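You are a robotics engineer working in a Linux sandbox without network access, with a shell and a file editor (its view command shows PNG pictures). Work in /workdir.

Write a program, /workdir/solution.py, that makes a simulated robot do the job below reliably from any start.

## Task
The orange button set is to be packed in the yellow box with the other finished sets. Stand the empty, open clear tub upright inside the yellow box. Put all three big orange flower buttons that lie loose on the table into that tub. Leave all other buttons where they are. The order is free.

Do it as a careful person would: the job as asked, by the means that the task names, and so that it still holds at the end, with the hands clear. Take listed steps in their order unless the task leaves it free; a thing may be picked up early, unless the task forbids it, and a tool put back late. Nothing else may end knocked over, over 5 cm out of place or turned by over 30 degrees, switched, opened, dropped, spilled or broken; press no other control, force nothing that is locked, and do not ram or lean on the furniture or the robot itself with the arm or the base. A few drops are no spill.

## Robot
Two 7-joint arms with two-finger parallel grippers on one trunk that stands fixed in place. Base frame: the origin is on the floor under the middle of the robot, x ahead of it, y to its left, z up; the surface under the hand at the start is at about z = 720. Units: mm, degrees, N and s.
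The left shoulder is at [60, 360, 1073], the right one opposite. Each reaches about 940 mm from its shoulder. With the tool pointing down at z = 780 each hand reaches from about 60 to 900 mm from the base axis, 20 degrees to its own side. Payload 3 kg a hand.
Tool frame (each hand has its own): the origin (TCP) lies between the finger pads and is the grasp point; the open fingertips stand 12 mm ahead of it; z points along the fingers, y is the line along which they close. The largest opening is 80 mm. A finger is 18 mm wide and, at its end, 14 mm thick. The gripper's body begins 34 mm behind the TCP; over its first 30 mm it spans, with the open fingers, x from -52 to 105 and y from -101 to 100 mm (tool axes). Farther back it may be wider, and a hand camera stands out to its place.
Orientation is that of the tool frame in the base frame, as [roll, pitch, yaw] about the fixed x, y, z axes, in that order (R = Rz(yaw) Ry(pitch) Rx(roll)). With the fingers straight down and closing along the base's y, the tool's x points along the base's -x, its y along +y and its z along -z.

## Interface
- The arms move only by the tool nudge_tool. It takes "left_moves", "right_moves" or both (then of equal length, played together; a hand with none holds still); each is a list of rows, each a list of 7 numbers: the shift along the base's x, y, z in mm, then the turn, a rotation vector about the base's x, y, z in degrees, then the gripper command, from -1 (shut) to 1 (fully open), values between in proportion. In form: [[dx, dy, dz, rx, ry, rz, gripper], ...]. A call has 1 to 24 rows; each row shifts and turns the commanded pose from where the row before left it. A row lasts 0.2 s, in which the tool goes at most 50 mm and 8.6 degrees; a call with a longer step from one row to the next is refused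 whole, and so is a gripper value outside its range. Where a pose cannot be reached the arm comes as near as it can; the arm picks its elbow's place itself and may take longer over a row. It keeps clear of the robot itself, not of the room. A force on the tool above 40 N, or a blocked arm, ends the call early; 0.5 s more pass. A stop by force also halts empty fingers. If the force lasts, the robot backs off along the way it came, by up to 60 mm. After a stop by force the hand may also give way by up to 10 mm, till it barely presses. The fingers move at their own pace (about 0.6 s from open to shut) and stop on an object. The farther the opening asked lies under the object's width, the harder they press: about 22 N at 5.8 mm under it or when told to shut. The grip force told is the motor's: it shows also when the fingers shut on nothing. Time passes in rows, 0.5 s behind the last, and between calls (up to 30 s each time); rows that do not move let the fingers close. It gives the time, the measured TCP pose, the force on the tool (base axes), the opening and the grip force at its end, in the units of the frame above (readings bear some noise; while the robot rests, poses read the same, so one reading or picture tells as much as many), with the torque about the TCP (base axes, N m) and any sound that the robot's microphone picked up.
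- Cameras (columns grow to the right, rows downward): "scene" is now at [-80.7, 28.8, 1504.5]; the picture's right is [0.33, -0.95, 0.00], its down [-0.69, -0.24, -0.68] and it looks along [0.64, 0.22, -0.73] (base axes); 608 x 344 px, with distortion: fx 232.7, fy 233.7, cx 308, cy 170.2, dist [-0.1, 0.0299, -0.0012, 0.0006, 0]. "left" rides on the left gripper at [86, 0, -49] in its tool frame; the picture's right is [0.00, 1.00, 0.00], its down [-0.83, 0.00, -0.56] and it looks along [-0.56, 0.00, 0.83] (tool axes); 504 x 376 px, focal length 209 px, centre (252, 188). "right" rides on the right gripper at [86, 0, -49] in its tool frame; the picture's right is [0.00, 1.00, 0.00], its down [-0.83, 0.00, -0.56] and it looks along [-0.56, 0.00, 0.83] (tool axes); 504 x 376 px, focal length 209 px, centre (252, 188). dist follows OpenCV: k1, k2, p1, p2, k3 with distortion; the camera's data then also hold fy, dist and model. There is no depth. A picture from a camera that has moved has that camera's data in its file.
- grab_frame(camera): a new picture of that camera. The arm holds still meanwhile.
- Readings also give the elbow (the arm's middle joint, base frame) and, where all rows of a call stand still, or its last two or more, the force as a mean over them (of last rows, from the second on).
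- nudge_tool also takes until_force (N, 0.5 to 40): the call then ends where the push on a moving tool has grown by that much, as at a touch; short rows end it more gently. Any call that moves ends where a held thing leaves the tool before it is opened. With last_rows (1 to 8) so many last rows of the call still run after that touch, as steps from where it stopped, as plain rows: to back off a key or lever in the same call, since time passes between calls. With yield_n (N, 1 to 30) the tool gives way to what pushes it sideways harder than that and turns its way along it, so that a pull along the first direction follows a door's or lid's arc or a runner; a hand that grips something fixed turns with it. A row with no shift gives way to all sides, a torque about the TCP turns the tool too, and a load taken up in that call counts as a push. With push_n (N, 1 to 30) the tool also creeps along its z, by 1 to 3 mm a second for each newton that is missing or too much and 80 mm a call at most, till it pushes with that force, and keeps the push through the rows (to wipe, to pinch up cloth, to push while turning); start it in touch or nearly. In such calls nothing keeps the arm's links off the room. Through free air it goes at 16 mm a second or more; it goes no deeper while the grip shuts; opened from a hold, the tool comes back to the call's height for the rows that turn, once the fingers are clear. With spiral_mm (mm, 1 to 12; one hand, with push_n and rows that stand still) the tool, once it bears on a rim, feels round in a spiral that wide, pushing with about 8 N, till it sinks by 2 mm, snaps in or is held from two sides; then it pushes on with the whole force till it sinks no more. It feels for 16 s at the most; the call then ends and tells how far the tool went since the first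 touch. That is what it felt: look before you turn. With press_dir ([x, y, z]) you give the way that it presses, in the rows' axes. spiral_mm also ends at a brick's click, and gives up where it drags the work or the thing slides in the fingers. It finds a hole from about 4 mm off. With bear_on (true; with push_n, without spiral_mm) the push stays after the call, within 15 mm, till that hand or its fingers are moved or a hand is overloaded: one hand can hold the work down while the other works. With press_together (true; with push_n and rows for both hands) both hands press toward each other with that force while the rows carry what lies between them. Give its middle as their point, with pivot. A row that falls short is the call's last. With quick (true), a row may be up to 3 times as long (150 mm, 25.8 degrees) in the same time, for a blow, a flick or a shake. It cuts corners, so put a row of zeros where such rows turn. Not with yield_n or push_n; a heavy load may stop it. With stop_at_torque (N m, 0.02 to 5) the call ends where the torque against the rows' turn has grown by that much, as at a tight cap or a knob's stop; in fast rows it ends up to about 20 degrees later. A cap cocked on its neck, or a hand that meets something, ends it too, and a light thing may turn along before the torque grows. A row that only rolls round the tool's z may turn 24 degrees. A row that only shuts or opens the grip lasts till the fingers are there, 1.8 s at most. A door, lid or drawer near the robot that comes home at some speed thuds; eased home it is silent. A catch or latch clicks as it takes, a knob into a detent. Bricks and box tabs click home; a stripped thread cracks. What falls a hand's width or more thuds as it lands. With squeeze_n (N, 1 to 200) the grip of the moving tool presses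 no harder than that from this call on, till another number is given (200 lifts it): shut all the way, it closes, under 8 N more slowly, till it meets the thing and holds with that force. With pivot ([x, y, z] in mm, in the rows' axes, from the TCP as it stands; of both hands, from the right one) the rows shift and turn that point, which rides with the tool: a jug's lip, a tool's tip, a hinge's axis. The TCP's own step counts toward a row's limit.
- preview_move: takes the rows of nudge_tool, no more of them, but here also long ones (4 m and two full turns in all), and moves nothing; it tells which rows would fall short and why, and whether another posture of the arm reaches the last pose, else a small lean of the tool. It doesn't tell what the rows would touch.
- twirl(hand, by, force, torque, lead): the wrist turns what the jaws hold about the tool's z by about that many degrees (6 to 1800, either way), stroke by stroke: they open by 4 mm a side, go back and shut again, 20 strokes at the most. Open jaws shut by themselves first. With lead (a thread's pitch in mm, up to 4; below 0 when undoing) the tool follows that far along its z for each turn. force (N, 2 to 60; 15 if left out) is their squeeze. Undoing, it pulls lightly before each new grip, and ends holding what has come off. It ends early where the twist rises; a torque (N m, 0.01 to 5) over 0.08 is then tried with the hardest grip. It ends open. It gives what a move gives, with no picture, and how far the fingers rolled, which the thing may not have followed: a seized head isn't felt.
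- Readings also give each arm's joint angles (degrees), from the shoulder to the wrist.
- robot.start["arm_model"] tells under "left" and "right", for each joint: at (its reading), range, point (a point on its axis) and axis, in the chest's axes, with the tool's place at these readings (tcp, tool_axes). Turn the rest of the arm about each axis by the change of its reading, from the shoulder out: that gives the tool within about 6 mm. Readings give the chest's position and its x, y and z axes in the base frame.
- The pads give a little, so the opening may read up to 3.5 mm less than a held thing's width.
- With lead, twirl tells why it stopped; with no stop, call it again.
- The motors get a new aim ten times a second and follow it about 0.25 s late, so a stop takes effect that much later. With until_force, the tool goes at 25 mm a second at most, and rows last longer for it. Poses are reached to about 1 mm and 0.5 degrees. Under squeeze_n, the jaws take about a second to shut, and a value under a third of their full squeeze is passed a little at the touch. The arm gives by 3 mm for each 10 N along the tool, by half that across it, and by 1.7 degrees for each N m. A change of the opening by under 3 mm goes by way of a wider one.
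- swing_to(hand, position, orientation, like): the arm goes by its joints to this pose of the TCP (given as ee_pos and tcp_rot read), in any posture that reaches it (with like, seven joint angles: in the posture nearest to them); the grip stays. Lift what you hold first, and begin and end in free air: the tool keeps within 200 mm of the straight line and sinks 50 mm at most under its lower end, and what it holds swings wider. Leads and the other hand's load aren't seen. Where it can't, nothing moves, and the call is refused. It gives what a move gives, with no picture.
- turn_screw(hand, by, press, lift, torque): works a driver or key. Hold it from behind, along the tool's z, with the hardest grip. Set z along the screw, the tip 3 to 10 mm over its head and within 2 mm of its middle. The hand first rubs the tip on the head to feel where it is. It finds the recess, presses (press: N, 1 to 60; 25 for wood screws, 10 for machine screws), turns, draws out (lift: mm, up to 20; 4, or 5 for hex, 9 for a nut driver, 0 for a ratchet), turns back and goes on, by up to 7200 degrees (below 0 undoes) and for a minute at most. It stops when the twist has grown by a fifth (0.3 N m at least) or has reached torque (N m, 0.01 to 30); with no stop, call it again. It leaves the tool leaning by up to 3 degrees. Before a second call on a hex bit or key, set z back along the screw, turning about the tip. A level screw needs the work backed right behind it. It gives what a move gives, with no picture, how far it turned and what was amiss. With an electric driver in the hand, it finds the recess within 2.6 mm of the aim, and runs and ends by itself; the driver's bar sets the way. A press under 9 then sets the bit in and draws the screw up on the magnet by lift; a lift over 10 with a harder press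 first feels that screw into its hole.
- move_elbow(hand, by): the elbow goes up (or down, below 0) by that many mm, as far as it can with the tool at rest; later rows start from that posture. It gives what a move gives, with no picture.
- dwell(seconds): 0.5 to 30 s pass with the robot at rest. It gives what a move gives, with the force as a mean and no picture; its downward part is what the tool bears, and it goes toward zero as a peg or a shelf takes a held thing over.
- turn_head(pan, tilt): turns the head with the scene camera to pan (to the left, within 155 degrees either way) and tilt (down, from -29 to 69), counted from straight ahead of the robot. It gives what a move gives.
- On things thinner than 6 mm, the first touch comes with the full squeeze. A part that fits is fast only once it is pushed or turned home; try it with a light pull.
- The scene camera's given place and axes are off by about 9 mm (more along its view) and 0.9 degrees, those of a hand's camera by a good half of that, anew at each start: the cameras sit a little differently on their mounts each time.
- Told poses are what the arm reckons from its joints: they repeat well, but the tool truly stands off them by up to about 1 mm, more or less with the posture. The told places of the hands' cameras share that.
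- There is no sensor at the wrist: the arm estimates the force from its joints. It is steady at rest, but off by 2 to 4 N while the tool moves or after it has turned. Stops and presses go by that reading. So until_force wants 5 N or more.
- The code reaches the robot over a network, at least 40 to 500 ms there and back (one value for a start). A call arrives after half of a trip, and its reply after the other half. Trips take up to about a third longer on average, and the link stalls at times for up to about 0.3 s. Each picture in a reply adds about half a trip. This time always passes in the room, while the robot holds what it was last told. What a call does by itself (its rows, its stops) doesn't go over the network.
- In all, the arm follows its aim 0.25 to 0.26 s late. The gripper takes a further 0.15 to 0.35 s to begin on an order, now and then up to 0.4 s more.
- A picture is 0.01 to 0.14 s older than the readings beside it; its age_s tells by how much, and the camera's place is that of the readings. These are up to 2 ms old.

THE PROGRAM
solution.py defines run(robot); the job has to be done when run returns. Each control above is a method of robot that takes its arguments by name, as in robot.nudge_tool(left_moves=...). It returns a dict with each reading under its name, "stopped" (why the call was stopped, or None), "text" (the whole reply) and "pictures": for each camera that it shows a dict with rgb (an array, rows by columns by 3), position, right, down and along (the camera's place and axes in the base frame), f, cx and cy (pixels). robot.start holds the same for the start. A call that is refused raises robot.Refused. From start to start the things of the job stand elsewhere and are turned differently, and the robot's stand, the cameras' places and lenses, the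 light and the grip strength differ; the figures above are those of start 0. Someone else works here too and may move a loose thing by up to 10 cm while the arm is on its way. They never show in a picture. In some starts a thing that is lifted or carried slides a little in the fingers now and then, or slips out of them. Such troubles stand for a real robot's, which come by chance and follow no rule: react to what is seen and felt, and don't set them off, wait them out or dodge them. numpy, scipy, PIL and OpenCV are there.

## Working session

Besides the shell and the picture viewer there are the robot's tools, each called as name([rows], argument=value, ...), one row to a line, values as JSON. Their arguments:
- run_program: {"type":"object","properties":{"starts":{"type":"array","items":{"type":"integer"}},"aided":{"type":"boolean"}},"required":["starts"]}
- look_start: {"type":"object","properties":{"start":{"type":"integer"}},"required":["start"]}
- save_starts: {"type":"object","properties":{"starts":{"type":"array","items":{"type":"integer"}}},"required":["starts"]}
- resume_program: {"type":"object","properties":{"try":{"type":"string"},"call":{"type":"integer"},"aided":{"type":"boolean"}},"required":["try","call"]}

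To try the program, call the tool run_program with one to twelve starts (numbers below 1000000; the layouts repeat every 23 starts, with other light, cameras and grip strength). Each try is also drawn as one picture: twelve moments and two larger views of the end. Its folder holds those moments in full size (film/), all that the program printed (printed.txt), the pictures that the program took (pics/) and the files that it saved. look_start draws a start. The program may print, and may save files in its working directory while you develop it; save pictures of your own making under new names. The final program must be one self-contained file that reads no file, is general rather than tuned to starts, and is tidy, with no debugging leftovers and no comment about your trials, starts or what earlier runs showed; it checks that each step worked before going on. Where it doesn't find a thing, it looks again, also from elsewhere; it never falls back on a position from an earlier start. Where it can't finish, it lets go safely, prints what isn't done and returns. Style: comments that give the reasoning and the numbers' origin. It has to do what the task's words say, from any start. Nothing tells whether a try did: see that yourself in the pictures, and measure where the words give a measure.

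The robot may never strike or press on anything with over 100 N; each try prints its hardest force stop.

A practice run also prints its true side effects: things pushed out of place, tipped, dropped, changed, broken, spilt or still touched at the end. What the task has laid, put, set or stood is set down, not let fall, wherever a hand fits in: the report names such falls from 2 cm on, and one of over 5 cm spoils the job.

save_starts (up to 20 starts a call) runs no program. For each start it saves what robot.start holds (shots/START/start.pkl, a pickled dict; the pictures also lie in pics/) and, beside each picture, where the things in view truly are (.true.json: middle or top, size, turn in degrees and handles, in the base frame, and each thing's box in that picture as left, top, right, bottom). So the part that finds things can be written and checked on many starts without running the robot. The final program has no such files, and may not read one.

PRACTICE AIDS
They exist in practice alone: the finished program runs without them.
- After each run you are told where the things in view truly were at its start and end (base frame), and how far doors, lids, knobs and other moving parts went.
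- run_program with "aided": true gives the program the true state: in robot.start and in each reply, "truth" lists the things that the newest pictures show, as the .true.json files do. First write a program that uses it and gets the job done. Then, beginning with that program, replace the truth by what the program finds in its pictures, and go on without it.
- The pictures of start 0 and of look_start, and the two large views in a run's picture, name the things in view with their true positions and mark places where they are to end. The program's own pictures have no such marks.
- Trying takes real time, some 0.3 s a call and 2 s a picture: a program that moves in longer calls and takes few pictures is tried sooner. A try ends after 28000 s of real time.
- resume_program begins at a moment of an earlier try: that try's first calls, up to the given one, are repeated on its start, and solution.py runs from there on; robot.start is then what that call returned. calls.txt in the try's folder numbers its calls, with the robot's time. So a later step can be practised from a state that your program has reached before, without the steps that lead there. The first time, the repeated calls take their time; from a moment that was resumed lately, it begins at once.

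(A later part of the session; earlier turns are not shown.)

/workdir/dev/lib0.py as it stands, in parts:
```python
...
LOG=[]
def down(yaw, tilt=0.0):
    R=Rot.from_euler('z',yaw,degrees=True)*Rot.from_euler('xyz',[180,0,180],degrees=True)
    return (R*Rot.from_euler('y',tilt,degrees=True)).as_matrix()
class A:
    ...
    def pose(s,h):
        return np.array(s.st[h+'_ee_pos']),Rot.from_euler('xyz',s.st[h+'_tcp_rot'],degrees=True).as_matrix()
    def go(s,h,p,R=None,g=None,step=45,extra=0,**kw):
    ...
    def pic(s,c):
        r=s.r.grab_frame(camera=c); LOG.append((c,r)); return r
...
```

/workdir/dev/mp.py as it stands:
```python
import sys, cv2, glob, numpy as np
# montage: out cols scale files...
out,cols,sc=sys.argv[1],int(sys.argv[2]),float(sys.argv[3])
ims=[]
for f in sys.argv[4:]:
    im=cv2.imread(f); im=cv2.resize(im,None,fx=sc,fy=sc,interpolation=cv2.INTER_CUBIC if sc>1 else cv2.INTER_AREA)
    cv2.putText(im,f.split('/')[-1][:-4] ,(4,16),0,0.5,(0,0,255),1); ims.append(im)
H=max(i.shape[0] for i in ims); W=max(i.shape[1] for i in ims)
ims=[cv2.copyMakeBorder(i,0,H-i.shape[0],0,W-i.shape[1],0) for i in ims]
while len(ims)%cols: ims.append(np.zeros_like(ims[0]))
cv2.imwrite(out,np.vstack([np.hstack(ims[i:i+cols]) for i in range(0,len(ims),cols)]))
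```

run_program(starts=[0], aided=true)

```text
start 0: the program ran to its end; ended at 55 s after 36 calls; force stops 0; side effects: none; picture: runs/004_start0/film.png
truly, at the start (base frame, mm): sorting tub middle [369.0, -98.0, 740.0], turned -171.0 degrees; yellow box top [642.0, 171.0, 722.0], turned -86.0 degrees; 20 mm spare flower button middle [481.0, -192.0, 722.0], turned -166.0 degrees; 20 mm spare flower button middle [486.0, -126.0, 722.0], turned -66.0 degrees; yellow box middle [642.0, 171.0, 761.0], turned -86.0 degrees; silver button bag middle [636.0, 159.0, 732.0], its own corners [[684.0, 151.0, 730.0], [665.0, 197.0, 743.0], [593.0, 169.0, 736.0], [612.0, 123.0, 724.0]], 100% lying open; 12 mm domed button middle [633.0, 164.0, 732.0], turned -77.0 degrees; 12 mm button middle [596.0, 185.0, 729.0], turned -59.0 degrees; 12 mm button middle [607.0, 182.0, 729.0], turned -59.0 degrees; 12 mm button middle [600.0, 172.0, 729.0], turned -75.0 degrees; 18 mm spare button middle [530.0, -240.0, 722.0], turned -90.0 degrees; 12 mm button middle [603.0, 195.0, 727.0], turned -52.0 degrees; grey button bag middle [612.0, 168.0, 727.0], its own corners [[622.0, 216.0, 724.0], [574.0, 199.0, 732.0], [600.0, 126.0, 727.0], [648.0, 143.0, 722.0]], 100% lying open; orange button bag middle [632.0, 183.0, 728.0], its own corners [[680.0, 177.0, 722.0], [658.0, 224.0, 726.0], [589.0, 191.0, 734.0], [610.0, 144.0, 729.0]], 100% lying open; 12 mm domed button middle [642.0, 156.0, 729.0], turned -77.0 degrees; 12 mm button middle [614.0, 198.0, 725.0], turned -74.0 degrees
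truly, at the end (base frame, mm): sorting tub middle [369.0, -98.0, 740.0], turned -171.0 degrees; yellow box top [642.0, 171.0, 722.0], turned -86.0 degrees; 20 mm spare flower button middle [481.0, -192.0, 722.0], turned -166.0 degrees; 20 mm spare flower button middle [397.0, 144.0, 722.0], turned 157.0 degrees; 20 mm spare flower button middle [369.0, -97.0, 724.0], turned -44.0 degrees; 18 mm spare button middle [530.0, -240.0, 722.0], turned -90.0 degrees; empty zip bag middle [662.0, 24.0, 722.0], its own corners [[616.0, 40.0, 720.0], [627.0, -11.0, 721.0], [703.0, 6.0, 723.0], [692.0, 57.0, 723.0]], 100% lying open; empty zip bag middle [668.0, 31.0, 723.0], its own corners [[645.0, 75.0, 720.0], [619.0, 30.0, 721.0], [686.0, -9.0, 723.0], [713.0, 36.0, 723.0]], 100% lying open; empty zip bag middle [696.0, -42.0, 721.0], its own corners [[651.0, -61.0, 721.0], [694.0, -91.0, 721.0], [738.0, -27.0, 721.0], [696.0, 3.0, 724.0]], 100% lying open; 12 mm button middle [577.0, 169.0, 724.0], turned -68.0 degrees; 12 mm button middle [587.0, 161.0, 724.0], turned -64.0 degrees; empty zip bag middle [688.0, 32.0, 721.0], its own corners [[691.0, 81.0, 721.0], [646.0, 56.0, 720.0], [682.0, -12.0, 721.0], [728.0, 12.0, 721.0]], 100% lying open; 12 mm button middle [577.0, 181.0, 724.0], turned -80.0 degrees; 12 mm button middle [588.0, 173.0, 724.0], turned -89.0 degrees; 12.5 mm button middle [616.0, -343.0, 722.0], turned -50.0 degrees; pink button bag middle [600.0, 166.0, 724.0], its own corners [[580.0, 212.0, 724.0], [551.0, 169.0, 727.0], [615.0, 125.0, 723.0], [644.0, 167.0, 722.0]], 100% lying open
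0]
go right [369. -98. 800.] -> [369.4, -97.5, 800.2] [180.0, 0.2, -170.5] [-1.0, -0.1, 0.8] 17.8 None [] 43.2
go right [369. -98. 745.] -> [369.1, -98.1, 745.2] [-179.9, -0.2, -170.9] [-1.0, 0.8, 0.6] 17.8 None [] 44.6
go right [369. -98. 728.] -> [369.5, -97.4, 734.0] [-179.9, -0.2, -171.5] [-0.8, -0.2, -1.3] 17.8 stopped in row 15 (right hand): the force on the tool changed by as much as was asked; the commanded pose now lies on the row's line, as far along as the tool got [] 48.4
t: 48.4
left_ee_pos: [450.8, 349.3, 1050.3]
left_tcp_rot: [180.0, 0.0, 180.0]
left_wrist_force: [-2.4, 1.2, 0.6]
left_moment: [-0.02, -0.38, -0.14]
left_gripper_width: 79.9
left_gripper_force: 0.1
left_joint angles: [4.6, -26.3, -2.9, 148.6, -1.5, 57.7, 2.8]
left_elbow: [-6.0, 369.1, 1393.0]
right_ee_pos: [369.5, -97.4, 734.0]
right_tcp_rot: [-179.9, -0.2, -171.5]
right_wrist_force: [-0.8, -0.2, -1.3]
right_moment: [-0.02, -0.2, -0.3]
right_gripper_width: 17.8
right_gripper_force: 10.4
right_joint angles: [32.9, 26.5, 3.2, 149.7, -19.6, 4.3, 46.7]
right_elbow: [238.0, -239.9, 1318.8]
right joints allow a turn about the tool's z of: [140.0, -290.0]
chest position: [-0.2, -0.0, 1072.8]
chest axes: [[1.0, 0.0, 0.0], [0.0, 1.0, 0.0], [0.0, 0.0, 1.0]]
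head pan, tilt: [19.0, 47.2]
stopped in row 15 (right hand): the force on the tool changed by as much as was asked; the commanded pose now lies on the row's line, as far along as the tool got
   T sorting tub [369.0, -98.0, 740.0] -171.0 0 [720.0, 760.0]
   T 20 mm spare flower button [481.0, -192.0, 722.0] -166.0 0 [720.0, 723.0]
   T 20 mm spare flower button [369.0, -97.0, 724.0] -44.0 0 [722.0, 725.0]
go right [369.5 -97.4 737. ] -> [369.3, -97.6, 736.4] [180.0, 0.3, -171.0] [-1.4, -0.4, -2.5] 17.8 None [] 49.9
go right [369.3 -97.6 736.4] -> [369.5, -98.0, 736.5] [179.8, -0.2, -170.9] [-0.4, -0.4, -1.8] 27.7 None [] 51.4
   T sorting tub [369.0, -98.0, 740.0] -171.0 0 [720.0, 760.0]
   T 20 mm spare flower button [481.0, -192.0, 722.0] -166.0 0 [720.0, 723.0]
   T 20 mm spare flower button [369.0, -97.0, 724.0] -44.0 0 [722.0, 725.0]
go right [369. -98. 840.] -> [368.6, -98.0, 839.9] [-179.9, 0.0, -170.9] [-1.1, -0.8, -2.5] 27.7 None [] 53.9
   T sorting tub [369.0, -98.0, 740.0] -171.0 0 [720.0, 760.0]
   T 20 mm spare flower button [481.0, -192.0, 722.0] -166.0 0 [720.0, 723.0]
   T 20 mm spare flower button [397.0, 144.0, 722.0] 157.0 0 [720.0, 723.0]
   T 20 mm spare flower button [369.0, -97.0, 724.0] -44.0 0 [722.0, 725.0]
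```

```bash
cd /workdir; d=$(ls -d runs/* | tail -1); echo $d; cat $d/printed.txt | grep -v -e '^left' -e chest -e head -e elbow; python dev/mp.py dev/a.png 3 1.1 $(ls $d/pics/*right.png | tail -n +2)
```

```text
runs/004_start0
go left [ 450  350 1050] -> [450.2, 349.8, 1050.1] [180.0, 0.0, 180.0] [-2.2, 1.1, 1.3] 79.9 None [] 2.7
go right [ 486. -126.  780.] -> [486.5, -125.1, 780.1] [179.9, -0.2, -180.0] [0.0, -1.3, -0.3] 35.6 None [] 4.9
go right [ 486. -126.  740.] -> [486.4, -126.7, 740.5] [-179.9, 0.1, 180.0] [0.3, 0.4, 0.5] 35.6 None [] 5.9
go right [ 486. -126.  724.] -> [485.8, -125.9, 732.1] [-179.9, 0.1, 179.9] [-1.6, 0.0, -0.1] 35.6 stopped in row 11 (right hand): the force on the tool changed by as much as was asked; the commanded pose now lies on the row's line, as far along as the tool got [] 9.4
t: 9.4
right_ee_pos: [485.8, -125.9, 732.1]
right_tcp_rot: [-179.9, 0.1, 179.9]
right_wrist_force: [-1.6, 0.0, -0.1]
right_moment: [0.02, -0.17, 0.2]
right_gripper_width: 35.6
right_gripper_force: 0.1
right_joint angles: [21.2, 32.2, 5.3, 135.7, -13.7, 12.4, 39.2]
right joints allow a turn about the tool's z of: [140.0, -280.0]
stopped in row 11 (right hand): the force on the tool changed by as much as was asked; the commanded pose now lies on the row's line, as far along as the tool got
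[485.8, -125.9, 732.1] [-1.6, 0.2, 0.1]
[485.8, -125.9, 732.1] [-1.7, 0.1, 0.2] 35.6
[485.7, -126.1, 733.0] [-1.1, 0.7, -0.7] 35.6
[485.7, -126.1, 733.0] [-1.1, 0.8, -0.5] 35.6
[485.7, -125.8, 734.1] [-0.7, 1.0, -1.4] 35.6
[485.7, -125.8, 734.1] [-0.5, 0.9, -1.2] 35.6
[485.8, -125.8, 735.1] [-0.9, -0.2, -0.9] 35.6
[485.9, -125.8, 734.6] [-0.8, 0.0, -0.3] 35.6
[485.7, -126.2, 733.8] [-1.5, 0.9, -0.9] 35.6
[485.7, -126.1, 732.9] [-0.8, 1.6, 0.8] 35.6
[485.8, -126.1, 733.0] [-0.7, 0.8, 1.0] 35.6
[485.8, -126.1, 733.0] [-0.7, 1.2, 0.7] 35.6
[485.8, -126.1, 731.9] [-1.2, 1.2, 0.7] 35.6
[485.8, -126.1, 731.9] [-1.4, 1.0, 0.5] 35.6
[485.8, -126.0, 731.9] [-1.9, 0.6, 3.1] 36.0
go right [ 486. -126.  740.] -> [486.0, -126.2, 739.2] [-179.9, 0.1, 179.9] [-0.1, 0.1, -1.4] 35.6 None [] 34.7
go right [ 486.  -126.   732.6] -> [486.0, -126.2, 732.7] [179.6, 0.0, 179.9] [0.2, -0.6, 0.2] 35.6 None [] 36.1
t: 38.6
right_ee_pos: [485.8, -126.0, 732.6]
right_tcp_rot: [179.6, 0.0, 179.9]
right_wrist_force: [0.0, -0.6, -0.3]
right_mean force: [-0.12, -0.51, -0.49]
right_moment: [0.24, 0.05, 0.1]
right_gripper_width: 18.2
right_gripper_force: 10.3
right_joint angles: [20.3, 32.1, 6.0, 135.9, -13.3, 12.3, 38.4]
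right joints allow a turn about the tool's z of: [140.0, -280.0]
   T sorting tub [369.0, -98.0, 740.0] -171.0 0 [720.0, 760.0]
   T 20 mm spare flower button [481.0, -192.0, 722.0] -166.0 0 [720.0, 723.0]
   T 20 mm spare flower button [486.0, -125.0, 722.0] -66.0 1 [720.0, 724.0]
go right [ 486. -126.  800.] -> [485.8, -126.8, 799.3] [-179.9, -0.1, 179.9] [-0.5, -0.2, -1.2] 18.2 None [] 40.7
   T sorting tub [369.0, -98.0, 740.0] -171.0 0 [720.0, 760.0]
   T 20 mm spare flower button [481.0, -192.0, 722.0] -166.0 0 [720.0, 723.0]
   T 20 mm spare flower button [486.0, -126.0, 788.0] -66.0 1 [786.0, 790.0]
go right [369. -98. 800.] -> [369.4, -97.5, 800.2] [180.0, 0.2, -170.5] [-1.0, -0.1, 0.8] 17.8 None [] 43.2
go right [369. -98. 745.] -> [369.1, -98.1, 745.2] [-179.9, -0.2, -170.9] [-1.0, 0.8, 0.6] 17.8 None [] 44.6
go right [369. -98. 728.] -> [369.5, -97.4, 734.0] [-179.9, -0.2, -171.5] [-0.8, -0.2, -1.3] 17.8 stopped in row 15 (right hand): the force on the tool changed by as much as was asked; the commanded pose now lies on the row's line, as far along as the tool got [] 48.4
t: 48.4
right_ee_pos: [369.5, -97.4, 734.0]
right_tcp_rot: [-179.9, -0.2, -171.5]
right_wrist_force: [-0.8, -0.2, -1.3]
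right_moment: [-0.02, -0.2, -0.3]
right_gripper_width: 17.8
right_gripper_force: 10.4
right_joint angles: [32.9, 26.5, 3.2, 149.7, -19.6, 4.3, 46.7]
right joints allow a turn about the tool's z of: [140.0, -290.0]
stopped in row 15 (right hand): the force on the tool changed by as much as was asked; the commanded pose now lies on the row's line, as far along as the tool got
   T sorting tub [369.0, -98.0, 740.0] -171.0 0 [720.0, 760.0]
   T 20 mm spare flower button [481.0, -192.0, 722.0] -166.0 0 [720.0, 723.0]
   T 20 mm spare flower button [369.0, -97.0, 724.0] -44.0 0 [722.0, 725.0]
go right [369.5 -97.4 737. ] -> [369.3, -97.6, 736.4] [180.0, 0.3, -171.0] [-1.4, -0.4, -2.5] 17.8 None [] 49.9
go right [369.3 -97.6 736.4] -> [369.5, -98.0, 736.5] [179.8, -0.2, -170.9] [-0.4, -0.4, -1.8] 27.7 None [] 51.4
   T sorting tub [369.0, -98.0, 740.0] -171.0 0 [720.0, 760.0]
   T 20 mm spare flower button [481.0, -192.0, 722.0] -166.0 0 [720.0, 723.0]
   T 20 mm spare flower button [369.0, -97.0, 724.0] -44.0 0 [722.0, 725.0]
go right [369. -98. 840.] -> [368.6, -98.0, 839.9] [-179.9, 0.0, -170.9] [-1.1, -0.8, -2.5] 27.7 None [] 53.9
   T sorting tub [369.0, -98.0, 740.0] -171.0 0 [720.0, 760.0]
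   T 20 mm spare flower button [481.0, -192.0, 722.0] -166.0 0 [720.0, 723.0]
   T 20 mm spare flower button [397.0, 144.0, 722.0] 157.0 0 [720.0, 723.0]
   T 20 mm spare flower button [369.0, -97.0, 724.0] -44.0 0 [722.0, 725.0]
```

View /workdir/dev/a.png

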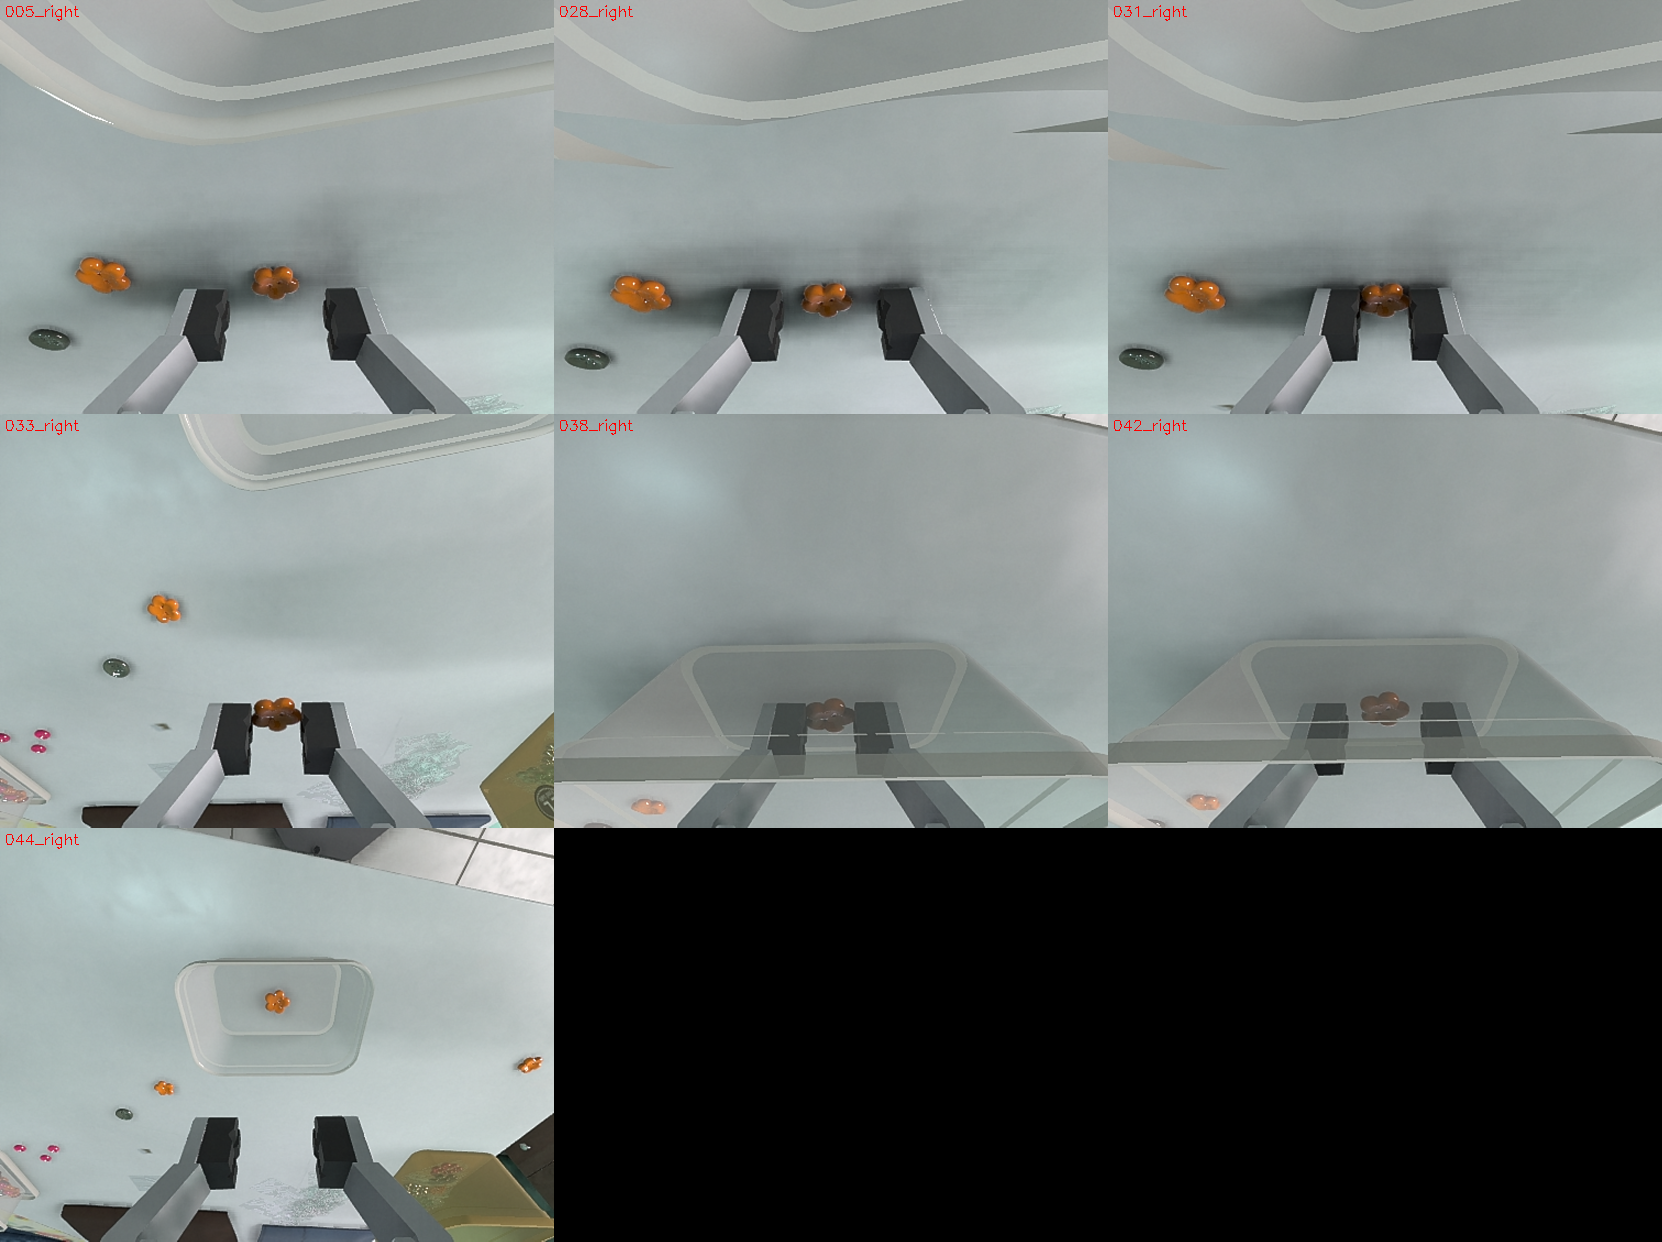

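```bash
cd /workdir; cat >> dev/lib0.py <<'E'
def G(w): return 2*w/80-1
def tr(r,names=('flower','sorting','yellow')):
    for t in r.get('truth',[]):
        if any(n in t['name'] for n in names) and 'centre' in t and (t['name'][:2]=='20' or 'button' not in t['name']): print('   T',t['name'],t['centre'],t['yaw'],t['tilt'],t['foot_top_z'])
def U(a): return np.array([np.cos(np.radians(a)),np.sin(np.radians(a)),0])
E
cat dev/lib0.py > solution.py; cat >> solution.py <<'E'
def run(robot):
    a=A(robot)
    c=np.array([369,-98,760.])
    g=c+52*U(99)
    a.go('right',[560,-230,900],down(0))
    a.go('right',[560,-250,800],down(120,-35))
    a.go('left',g+[0,0,200],down(9),G(30))
    a.go('left',g+[0,0,30],down(9),G(30))
    tr(a.pic('left'))
    a.go('left',g+[0,0,0],down(9),step=10)
    tr(a.pic('left'));a.pic('right')
    r=robot.nudge_tool(left_moves=[[0,0,0,0,0,0,-1]]); a.st=r; a.g['left']=-1
    print(r['left_gripper_width'],r['left_gripper_force'],r['left_wrist_force'])
    tr(a.pic('left'));a.pic('right')
    a.go('left',g+[0,0,40],down(9),step=10)
    tr(a.pic('left'));a.pic('right')
    a.go('right',[500,-250,900],down(120,-20))
    b=np.array([642,171,0.])-52*U(4)
    a.go('left',g+[0,0,120],down(9),step=20)
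    a.go('left',b+[0,0,880],down(94),step=20)
    tr(a.pic('left'))
    a.go('right',[680,-120,900],down(90,-20))
    a.go('left',b+[0,0,815],down(94),step=20)
    tr(a.pic('left'));a.pic('right')
    for z in [790,782,778,775,772]:
        r=a.go('left',b+[0,0,z],down(94),step=1.5,until_force=6)
        tr(a.pic('left'));a.pic('right')
        if r['stopped']: break
    a.go('left',a.pose('left')[0],down(94),G(22))
    tr(a.pic('left'));a.pic('right')
    a.go('left',b+[0,0,920],down(94),step=15)
    tr(a.pic('left'));a.pic('right')
    pickle.dump(LOG,open('log.pkl','wb'))
E
```

```text
(no output)
```

run_program(starts=[0], aided=true)

```text
start 0: the program ran to its end; ended at 54 s after 43 calls; force stops 0; side effects: packed green tipped; picture: runs/005_start0/film.png
truly, at the start (base frame, mm): sorting tub middle [369.0, -98.0, 740.0], turned -171.0 degrees; yellow box top [642.0, 171.0, 722.0], turned -86.0 degrees; 20 mm spare flower button middle [481.0, -192.0, 722.0], turned -166.0 degrees; 20 mm spare flower button middle [486.0, -126.0, 722.0], turned -66.0 degrees; yellow box middle [642.0, 171.0, 761.0], turned -86.0 degrees; silver button bag middle [636.0, 159.0, 732.0], its own corners [[684.0, 151.0, 730.0], [665.0, 197.0, 743.0], [593.0, 169.0, 736.0], [612.0, 123.0, 724.0]], 100% lying open; 12 mm domed button middle [633.0, 164.0, 732.0], turned -77.0 degrees; 12 mm button middle [596.0, 185.0, 729.0], turned -59.0 degrees; 12 mm button middle [607.0, 182.0, 729.0], turned -59.0 degrees; 12 mm button middle [600.0, 172.0, 729.0], turned -75.0 degrees; 18 mm spare button middle [530.0, -240.0, 722.0], turned -90.0 degrees; 12 mm button middle [603.0, 195.0, 727.0], turned -52.0 degrees; grey button bag middle [612.0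, 168.0, 727.0], its own corners [[622.0, 216.0, 724.0], [574.0, 199.0, 732.0], [600.0, 126.0, 727.0], [648.0, 143.0, 722.0]], 100% lying open; orange button bag middle [632.0, 183.0, 728.0], its own corners [[680.0, 177.0, 722.0], [658.0, 224.0, 726.0], [589.0, 191.0, 734.0], [610.0, 144.0, 729.0]], 100% lying open; 12 mm domed button middle [642.0, 156.0, 729.0], turned -77.0 degrees; 12 mm button middle [614.0, 198.0, 725.0], turned -74.0 degrees
truly, at the end (base frame, mm): sorting tub middle [639.0, 156.0, 753.0], turned -86.0 degrees; yellow box top [642.0, 171.0, 722.0], turned -86.0 degrees; 20 mm spare flower button middle [397.0, 144.0, 722.0], turned 157.0 degrees; 20 mm spare flower button middle [486.0, -126.0, 722.0], turned -66.0 degrees; yellow box middle [642.0, 171.0, 761.0], turned -86.0 degrees; 12 mm button middle [599.0, 171.0, 729.0], turned -65.0 degrees; 12 mm button middle [606.0, 181.0, 729.0], turned -92.0 degrees; 12 mm button middle [592.0, 191.0, 729.0], turned -13.0 degrees; 12 mm button middle [613.0, 167.0, 728.0], turned -96.0 degrees; grey button bag middle [612.0, 168.0, 726.0], its own corners [[622.0, 216.0, 725.0], [574.0, 198.0, 731.0], [600.0, 126.0, 724.0], [649.0, 143.0, 722.0]], 100% lying open; 12 mm button middle [604.0, 195.0, 727.0], turned -51.0 degrees; empty zip bag middle [696.0, -42.0, 721.0], its own corners [[651.0, -61.0, 721.0], [694.0, -91.0, 721.0], [738.0, -27.0, 721.0], [696.0, 3.0, 724.0]], 100% lying open; 12 mm button middle [587.0, 161.0, 724.0], turned -62.0 degrees; 12 mm button middle [588.0, 173.0, 724.0], turned -89.0 degrees; 12 mm button middle [598.0, 166.0, 724.0], turned -59.0 degrees; 12 mm domed button middle [635.0, 159.0, 730.0], turned -75.0 degrees
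[-0.4, -1.8, -0.2] 2.3 None [] 35.9
   T sorting tub [640.0, 170.0, 760.0] -86.0 10 [731.0, 790.0]
   T 20 mm spare flower button [397.0, 144.0, 722.0] 157.0 0 [720.0, 723.0]
   T 20 mm spare flower button [486.0, -126.0, 722.0] -66.0 0 [720.0, 723.0]
   T yellow box [642.0, 171.0, 761.0] -86.0 0 [720.0, 802.0]
go left [590.1 167.4 782. ] -> [590.3, 167.2, 782.5] [179.8, 0.3, -86.2] [-1.8, -1.5, 3.6] 2.3 None [] 38.9
   T sorting tub [640.0, 171.0, 755.0] -86.0 8 [727.0, 782.0]
   T 20 mm spare flower button [397.0, 144.0, 722.0] 157.0 0 [720.0, 723.0]
   T 20 mm spare flower button [486.0, -126.0, 722.0] -66.0 0 [720.0, 723.0]
   T yellow box [642.0, 171.0, 761.0] -86.0 0 [720.0, 802.0]
go left [590.1 167.4 778. ] -> [590.7, 167.0, 778.3] [-179.9, 0.1, -85.7] [1.0, 2.0, 2.5] 2.6 None [] 41.5
   T sorting tub [641.0, 171.0, 753.0] -86.0 6 [728.0, 778.0]
   T 20 mm spare flower button [397.0, 144.0, 722.0] 157.0 0 [720.0, 723.0]
   T 20 mm spare flower button [486.0, -126.0, 722.0] -66.0 0 [720.0, 723.0]
   T yellow box [642.0, 171.0, 761.0] -86.0 0 [720.0, 802.0]
go left [590.1 167.4 775. ] -> [590.1, 167.2, 775.4] [-179.8, -0.1, -85.7] [-2.2, -1.3, 1.8] 3.0 None [] 43.8
   T sorting tub [641.0, 171.0, 752.0] -86.0 4 [728.0, 775.0]
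   T 20 mm spare flower button [397.0, 144.0, 722.0] 157.0 0 [720.0, 723.0]
   T 20 mm spare flower button [486.0, -126.0, 722.0] -66.0 0 [720.0, 723.0]
   T yellow box [642.0, 171.0, 761.0] -86.0 0 [720.0, 802.0]
go left [590.1 167.4 772. ] -> [589.5, 167.8, 772.6] [-179.6, -0.3, -86.2] [-2.0, -0.2, 5.4] 3.3 None [] 46.2
   T sorting tub [641.0, 171.0, 750.0] -86.0 2 [728.0, 773.0]
   T 20 mm spare flower button [397.0, 144.0, 722.0] 157.0 0 [720.0, 723.0]
   T 20 mm spare flower button [486.0, -126.0, 722.0] -66.0 0 [720.0, 723.0]
go left [589.5 167.8 772.6] -> [589.4, 168.0, 771.0] [179.2, 0.1, -86.2] [-0.4, 2.3, 0.0] 22.1 None [] 48.7
   T sorting tub [639.0, 156.0, 753.0] -86.0 13 [722.0, 784.0]
   T 20 mm spare flower button [397.0, 144.0, 722.0] 157.0 0 [720.0, 723.0]
   T 20 mm spare flower button [486.0, -126.0, 722.0] -66.0 0 [720.0, 723.0]
go left [590.1 167.4 920. ] -> [589.8, 166.8, 919.8] [179.8, 0.1, -85.7] [1.4, 1.1, -1.1] 22.1 None [] 52.4
   T sorting tub [639.0, 156.0, 753.0] -86.0 13 [722.0, 784.0]
   T 20 mm spare flower button [397.0, 144.0, 722.0] 157.0 0 [720.0, 723.0]
   T 20 mm spare flower button [486.0, -126.0, 722.0] -66.0 0 [720.0, 723.0]
   T yellow box [642.0, 171.0, 761.0] -86.0 0 [720.0, 802.0]
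```

```bash
cd /workdir; d=$(ls -d runs/* | tail -1); echo $d; cat $d/printed.txt | grep -v -e flower | cut -c1-170; python dev/mp.py dev/a.png 4 0.9 $(ls $d/pics/*.png | tail -n +4)
```

```text
runs/005_start0
go right [ 560 -230  900] -> [560.1, -230.0, 899.2] [180.0, -0.1, 179.9] [0.2, 0.1, 1.3] 79.9 None [] 1.9
go right [ 560 -250  800] -> [560.4, -249.2, 801.7] [-179.9, 35.1, -59.6] [1.6, 0.2, 1.4] 79.9 None [] 5.7
go left [360.9 -46.6 960. ] -> [362.0, -46.5, 959.8] [-179.9, -0.1, -171.2] [-0.7, 0.0, -0.3] 29.7 None [] 8.9
go left [360.9 -46.6 790. ] -> [360.7, -46.8, 790.6] [180.0, 0.2, -170.6] [-1.1, -1.4, -0.2] 29.7 None [] 10.6
   T sorting tub [369.0, -98.0, 740.0] -171.0 0 [720.0, 760.0]
go left [360.9 -46.6 760. ] -> [360.4, -46.1, 760.0] [-180.0, 0.2, -171.2] [-0.9, -0.6, 2.0] 29.7 None [] 12.7
   T sorting tub [369.0, -98.0, 740.0] -171.0 0 [720.0, 760.0]
3.6 22.4 [-0.1, -1.0, 2.3]
   T sorting tub [369.0, -98.0, 740.0] -171.0 0 [720.0, 761.0]
go left [360.9 -46.6 800. ] -> [360.4, -47.0, 798.6] [179.5, 0.0, -171.1] [-0.3, -0.7, 0.9] 2.3 None [] 18.4
   T sorting tub [368.0, -96.0, 769.0] -171.0 10 [740.0, 799.0]
go right [ 500 -250  900] -> [499.3, -249.5, 900.1] [-179.7, 20.1, -59.9] [0.5, 0.8, 1.2] 79.9 None [] 20.9
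go left [360.9 -46.6 880. ] -> [360.6, -46.9, 880.3] [179.6, 0.1, -171.1] [-0.4, 0.0, -1.6] 2.3 None [] 22.7
go left [590.1 167.4 880. ] -> [589.5, 167.3, 879.8] [-179.7, 0.3, -86.2] [-1.2, 1.9, -0.3] 2.3 None [] 26.7
   T sorting tub [639.0, 171.0, 851.0] -86.0 10 [821.0, 880.0]
   T yellow box [642.0, 171.0, 761.0] -86.0 0 [720.0, 802.0]
go right [ 680 -120  900] -> [680.2, -120.3, 899.6] [179.6, 20.0, -90.0] [-0.4, -0.3, 0.9] 79.9 None [] 29.1
go left [590.1 167.4 815. ] -> [590.6, 167.3, 814.7] [-179.9, -0.1, -85.7] [-0.1, 1.2, -1.0] 2.3 None [] 30.7
   T sorting tub [639.0, 171.0, 785.0] -86.0 10 [756.0, 815.0]
   T yellow box [642.0, 171.0, 761.0] -86.0 0 [720.0, 802.0]
go left [590.1 167.4 790. ] -> [590.7, 167.4, 789.6] [-179.9, -0.1, -86.2] [-0.4, -1.8, -0.2] 2.3 None [] 35.9
   T sorting tub [640.0, 170.0, 760.0] -86.0 10 [731.0, 790.0]
   T yellow box [642.0, 171.0, 761.0] -86.0 0 [720.0, 802.0]
go left [590.1 167.4 782. ] -> [590.3, 167.2, 782.5] [179.8, 0.3, -86.2] [-1.8, -1.5, 3.6] 2.3 None [] 38.9
   T sorting tub [640.0, 171.0, 755.0] -86.0 8 [727.0, 782.0]
   T yellow box [642.0, 171.0, 761.0] -86.0 0 [720.0, 802.0]
go left [590.1 167.4 778. ] -> [590.7, 167.0, 778.3] [-179.9, 0.1, -85.7] [1.0, 2.0, 2.5] 2.6 None [] 41.5
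   T sorting tub [641.0, 171.0, 753.0] -86.0 6 [728.0, 778.0]
   T yellow box [642.0, 171.0, 761.0] -86.0 0 [720.0, 802.0]
go left [590.1 167.4 775. ] -> [590.1, 167.2, 775.4] [-179.8, -0.1, -85.7] [-2.2, -1.3, 1.8] 3.0 None [] 43.8
   T sorting tub [641.0, 171.0, 752.0] -86.0 4 [728.0, 775.0]
   T yellow box [642.0, 171.0, 761.0] -86.0 0 [720.0, 802.0]
go left [590.1 167.4 772. ] -> [589.5, 167.8, 772.6] [-179.6, -0.3, -86.2] [-2.0, -0.2, 5.4] 3.3 None [] 46.2
   T sorting tub [641.0, 171.0, 750.0] -86.0 2 [728.0, 773.0]
go left [589.5 167.8 772.6] -> [589.4, 168.0, 771.0] [179.2, 0.1, -86.2] [-0.4, 2.3, 0.0] 22.1 None [] 48.7
   T sorting tub [639.0, 156.0, 753.0] -86.0 13 [722.0, 784.0]
go left [590.1 167.4 920. ] -> [589.8, 166.8, 919.8] [179.8, 0.1, -85.7] [1.4, 1.1, -1.1] 22.1 None [] 52.4
   T sorting tub [639.0, 156.0, 753.0] -86.0 13 [722.0, 784.0]
   T yellow box [642.0, 171.0, 761.0] -86.0 0 [720.0, 802.0]
```

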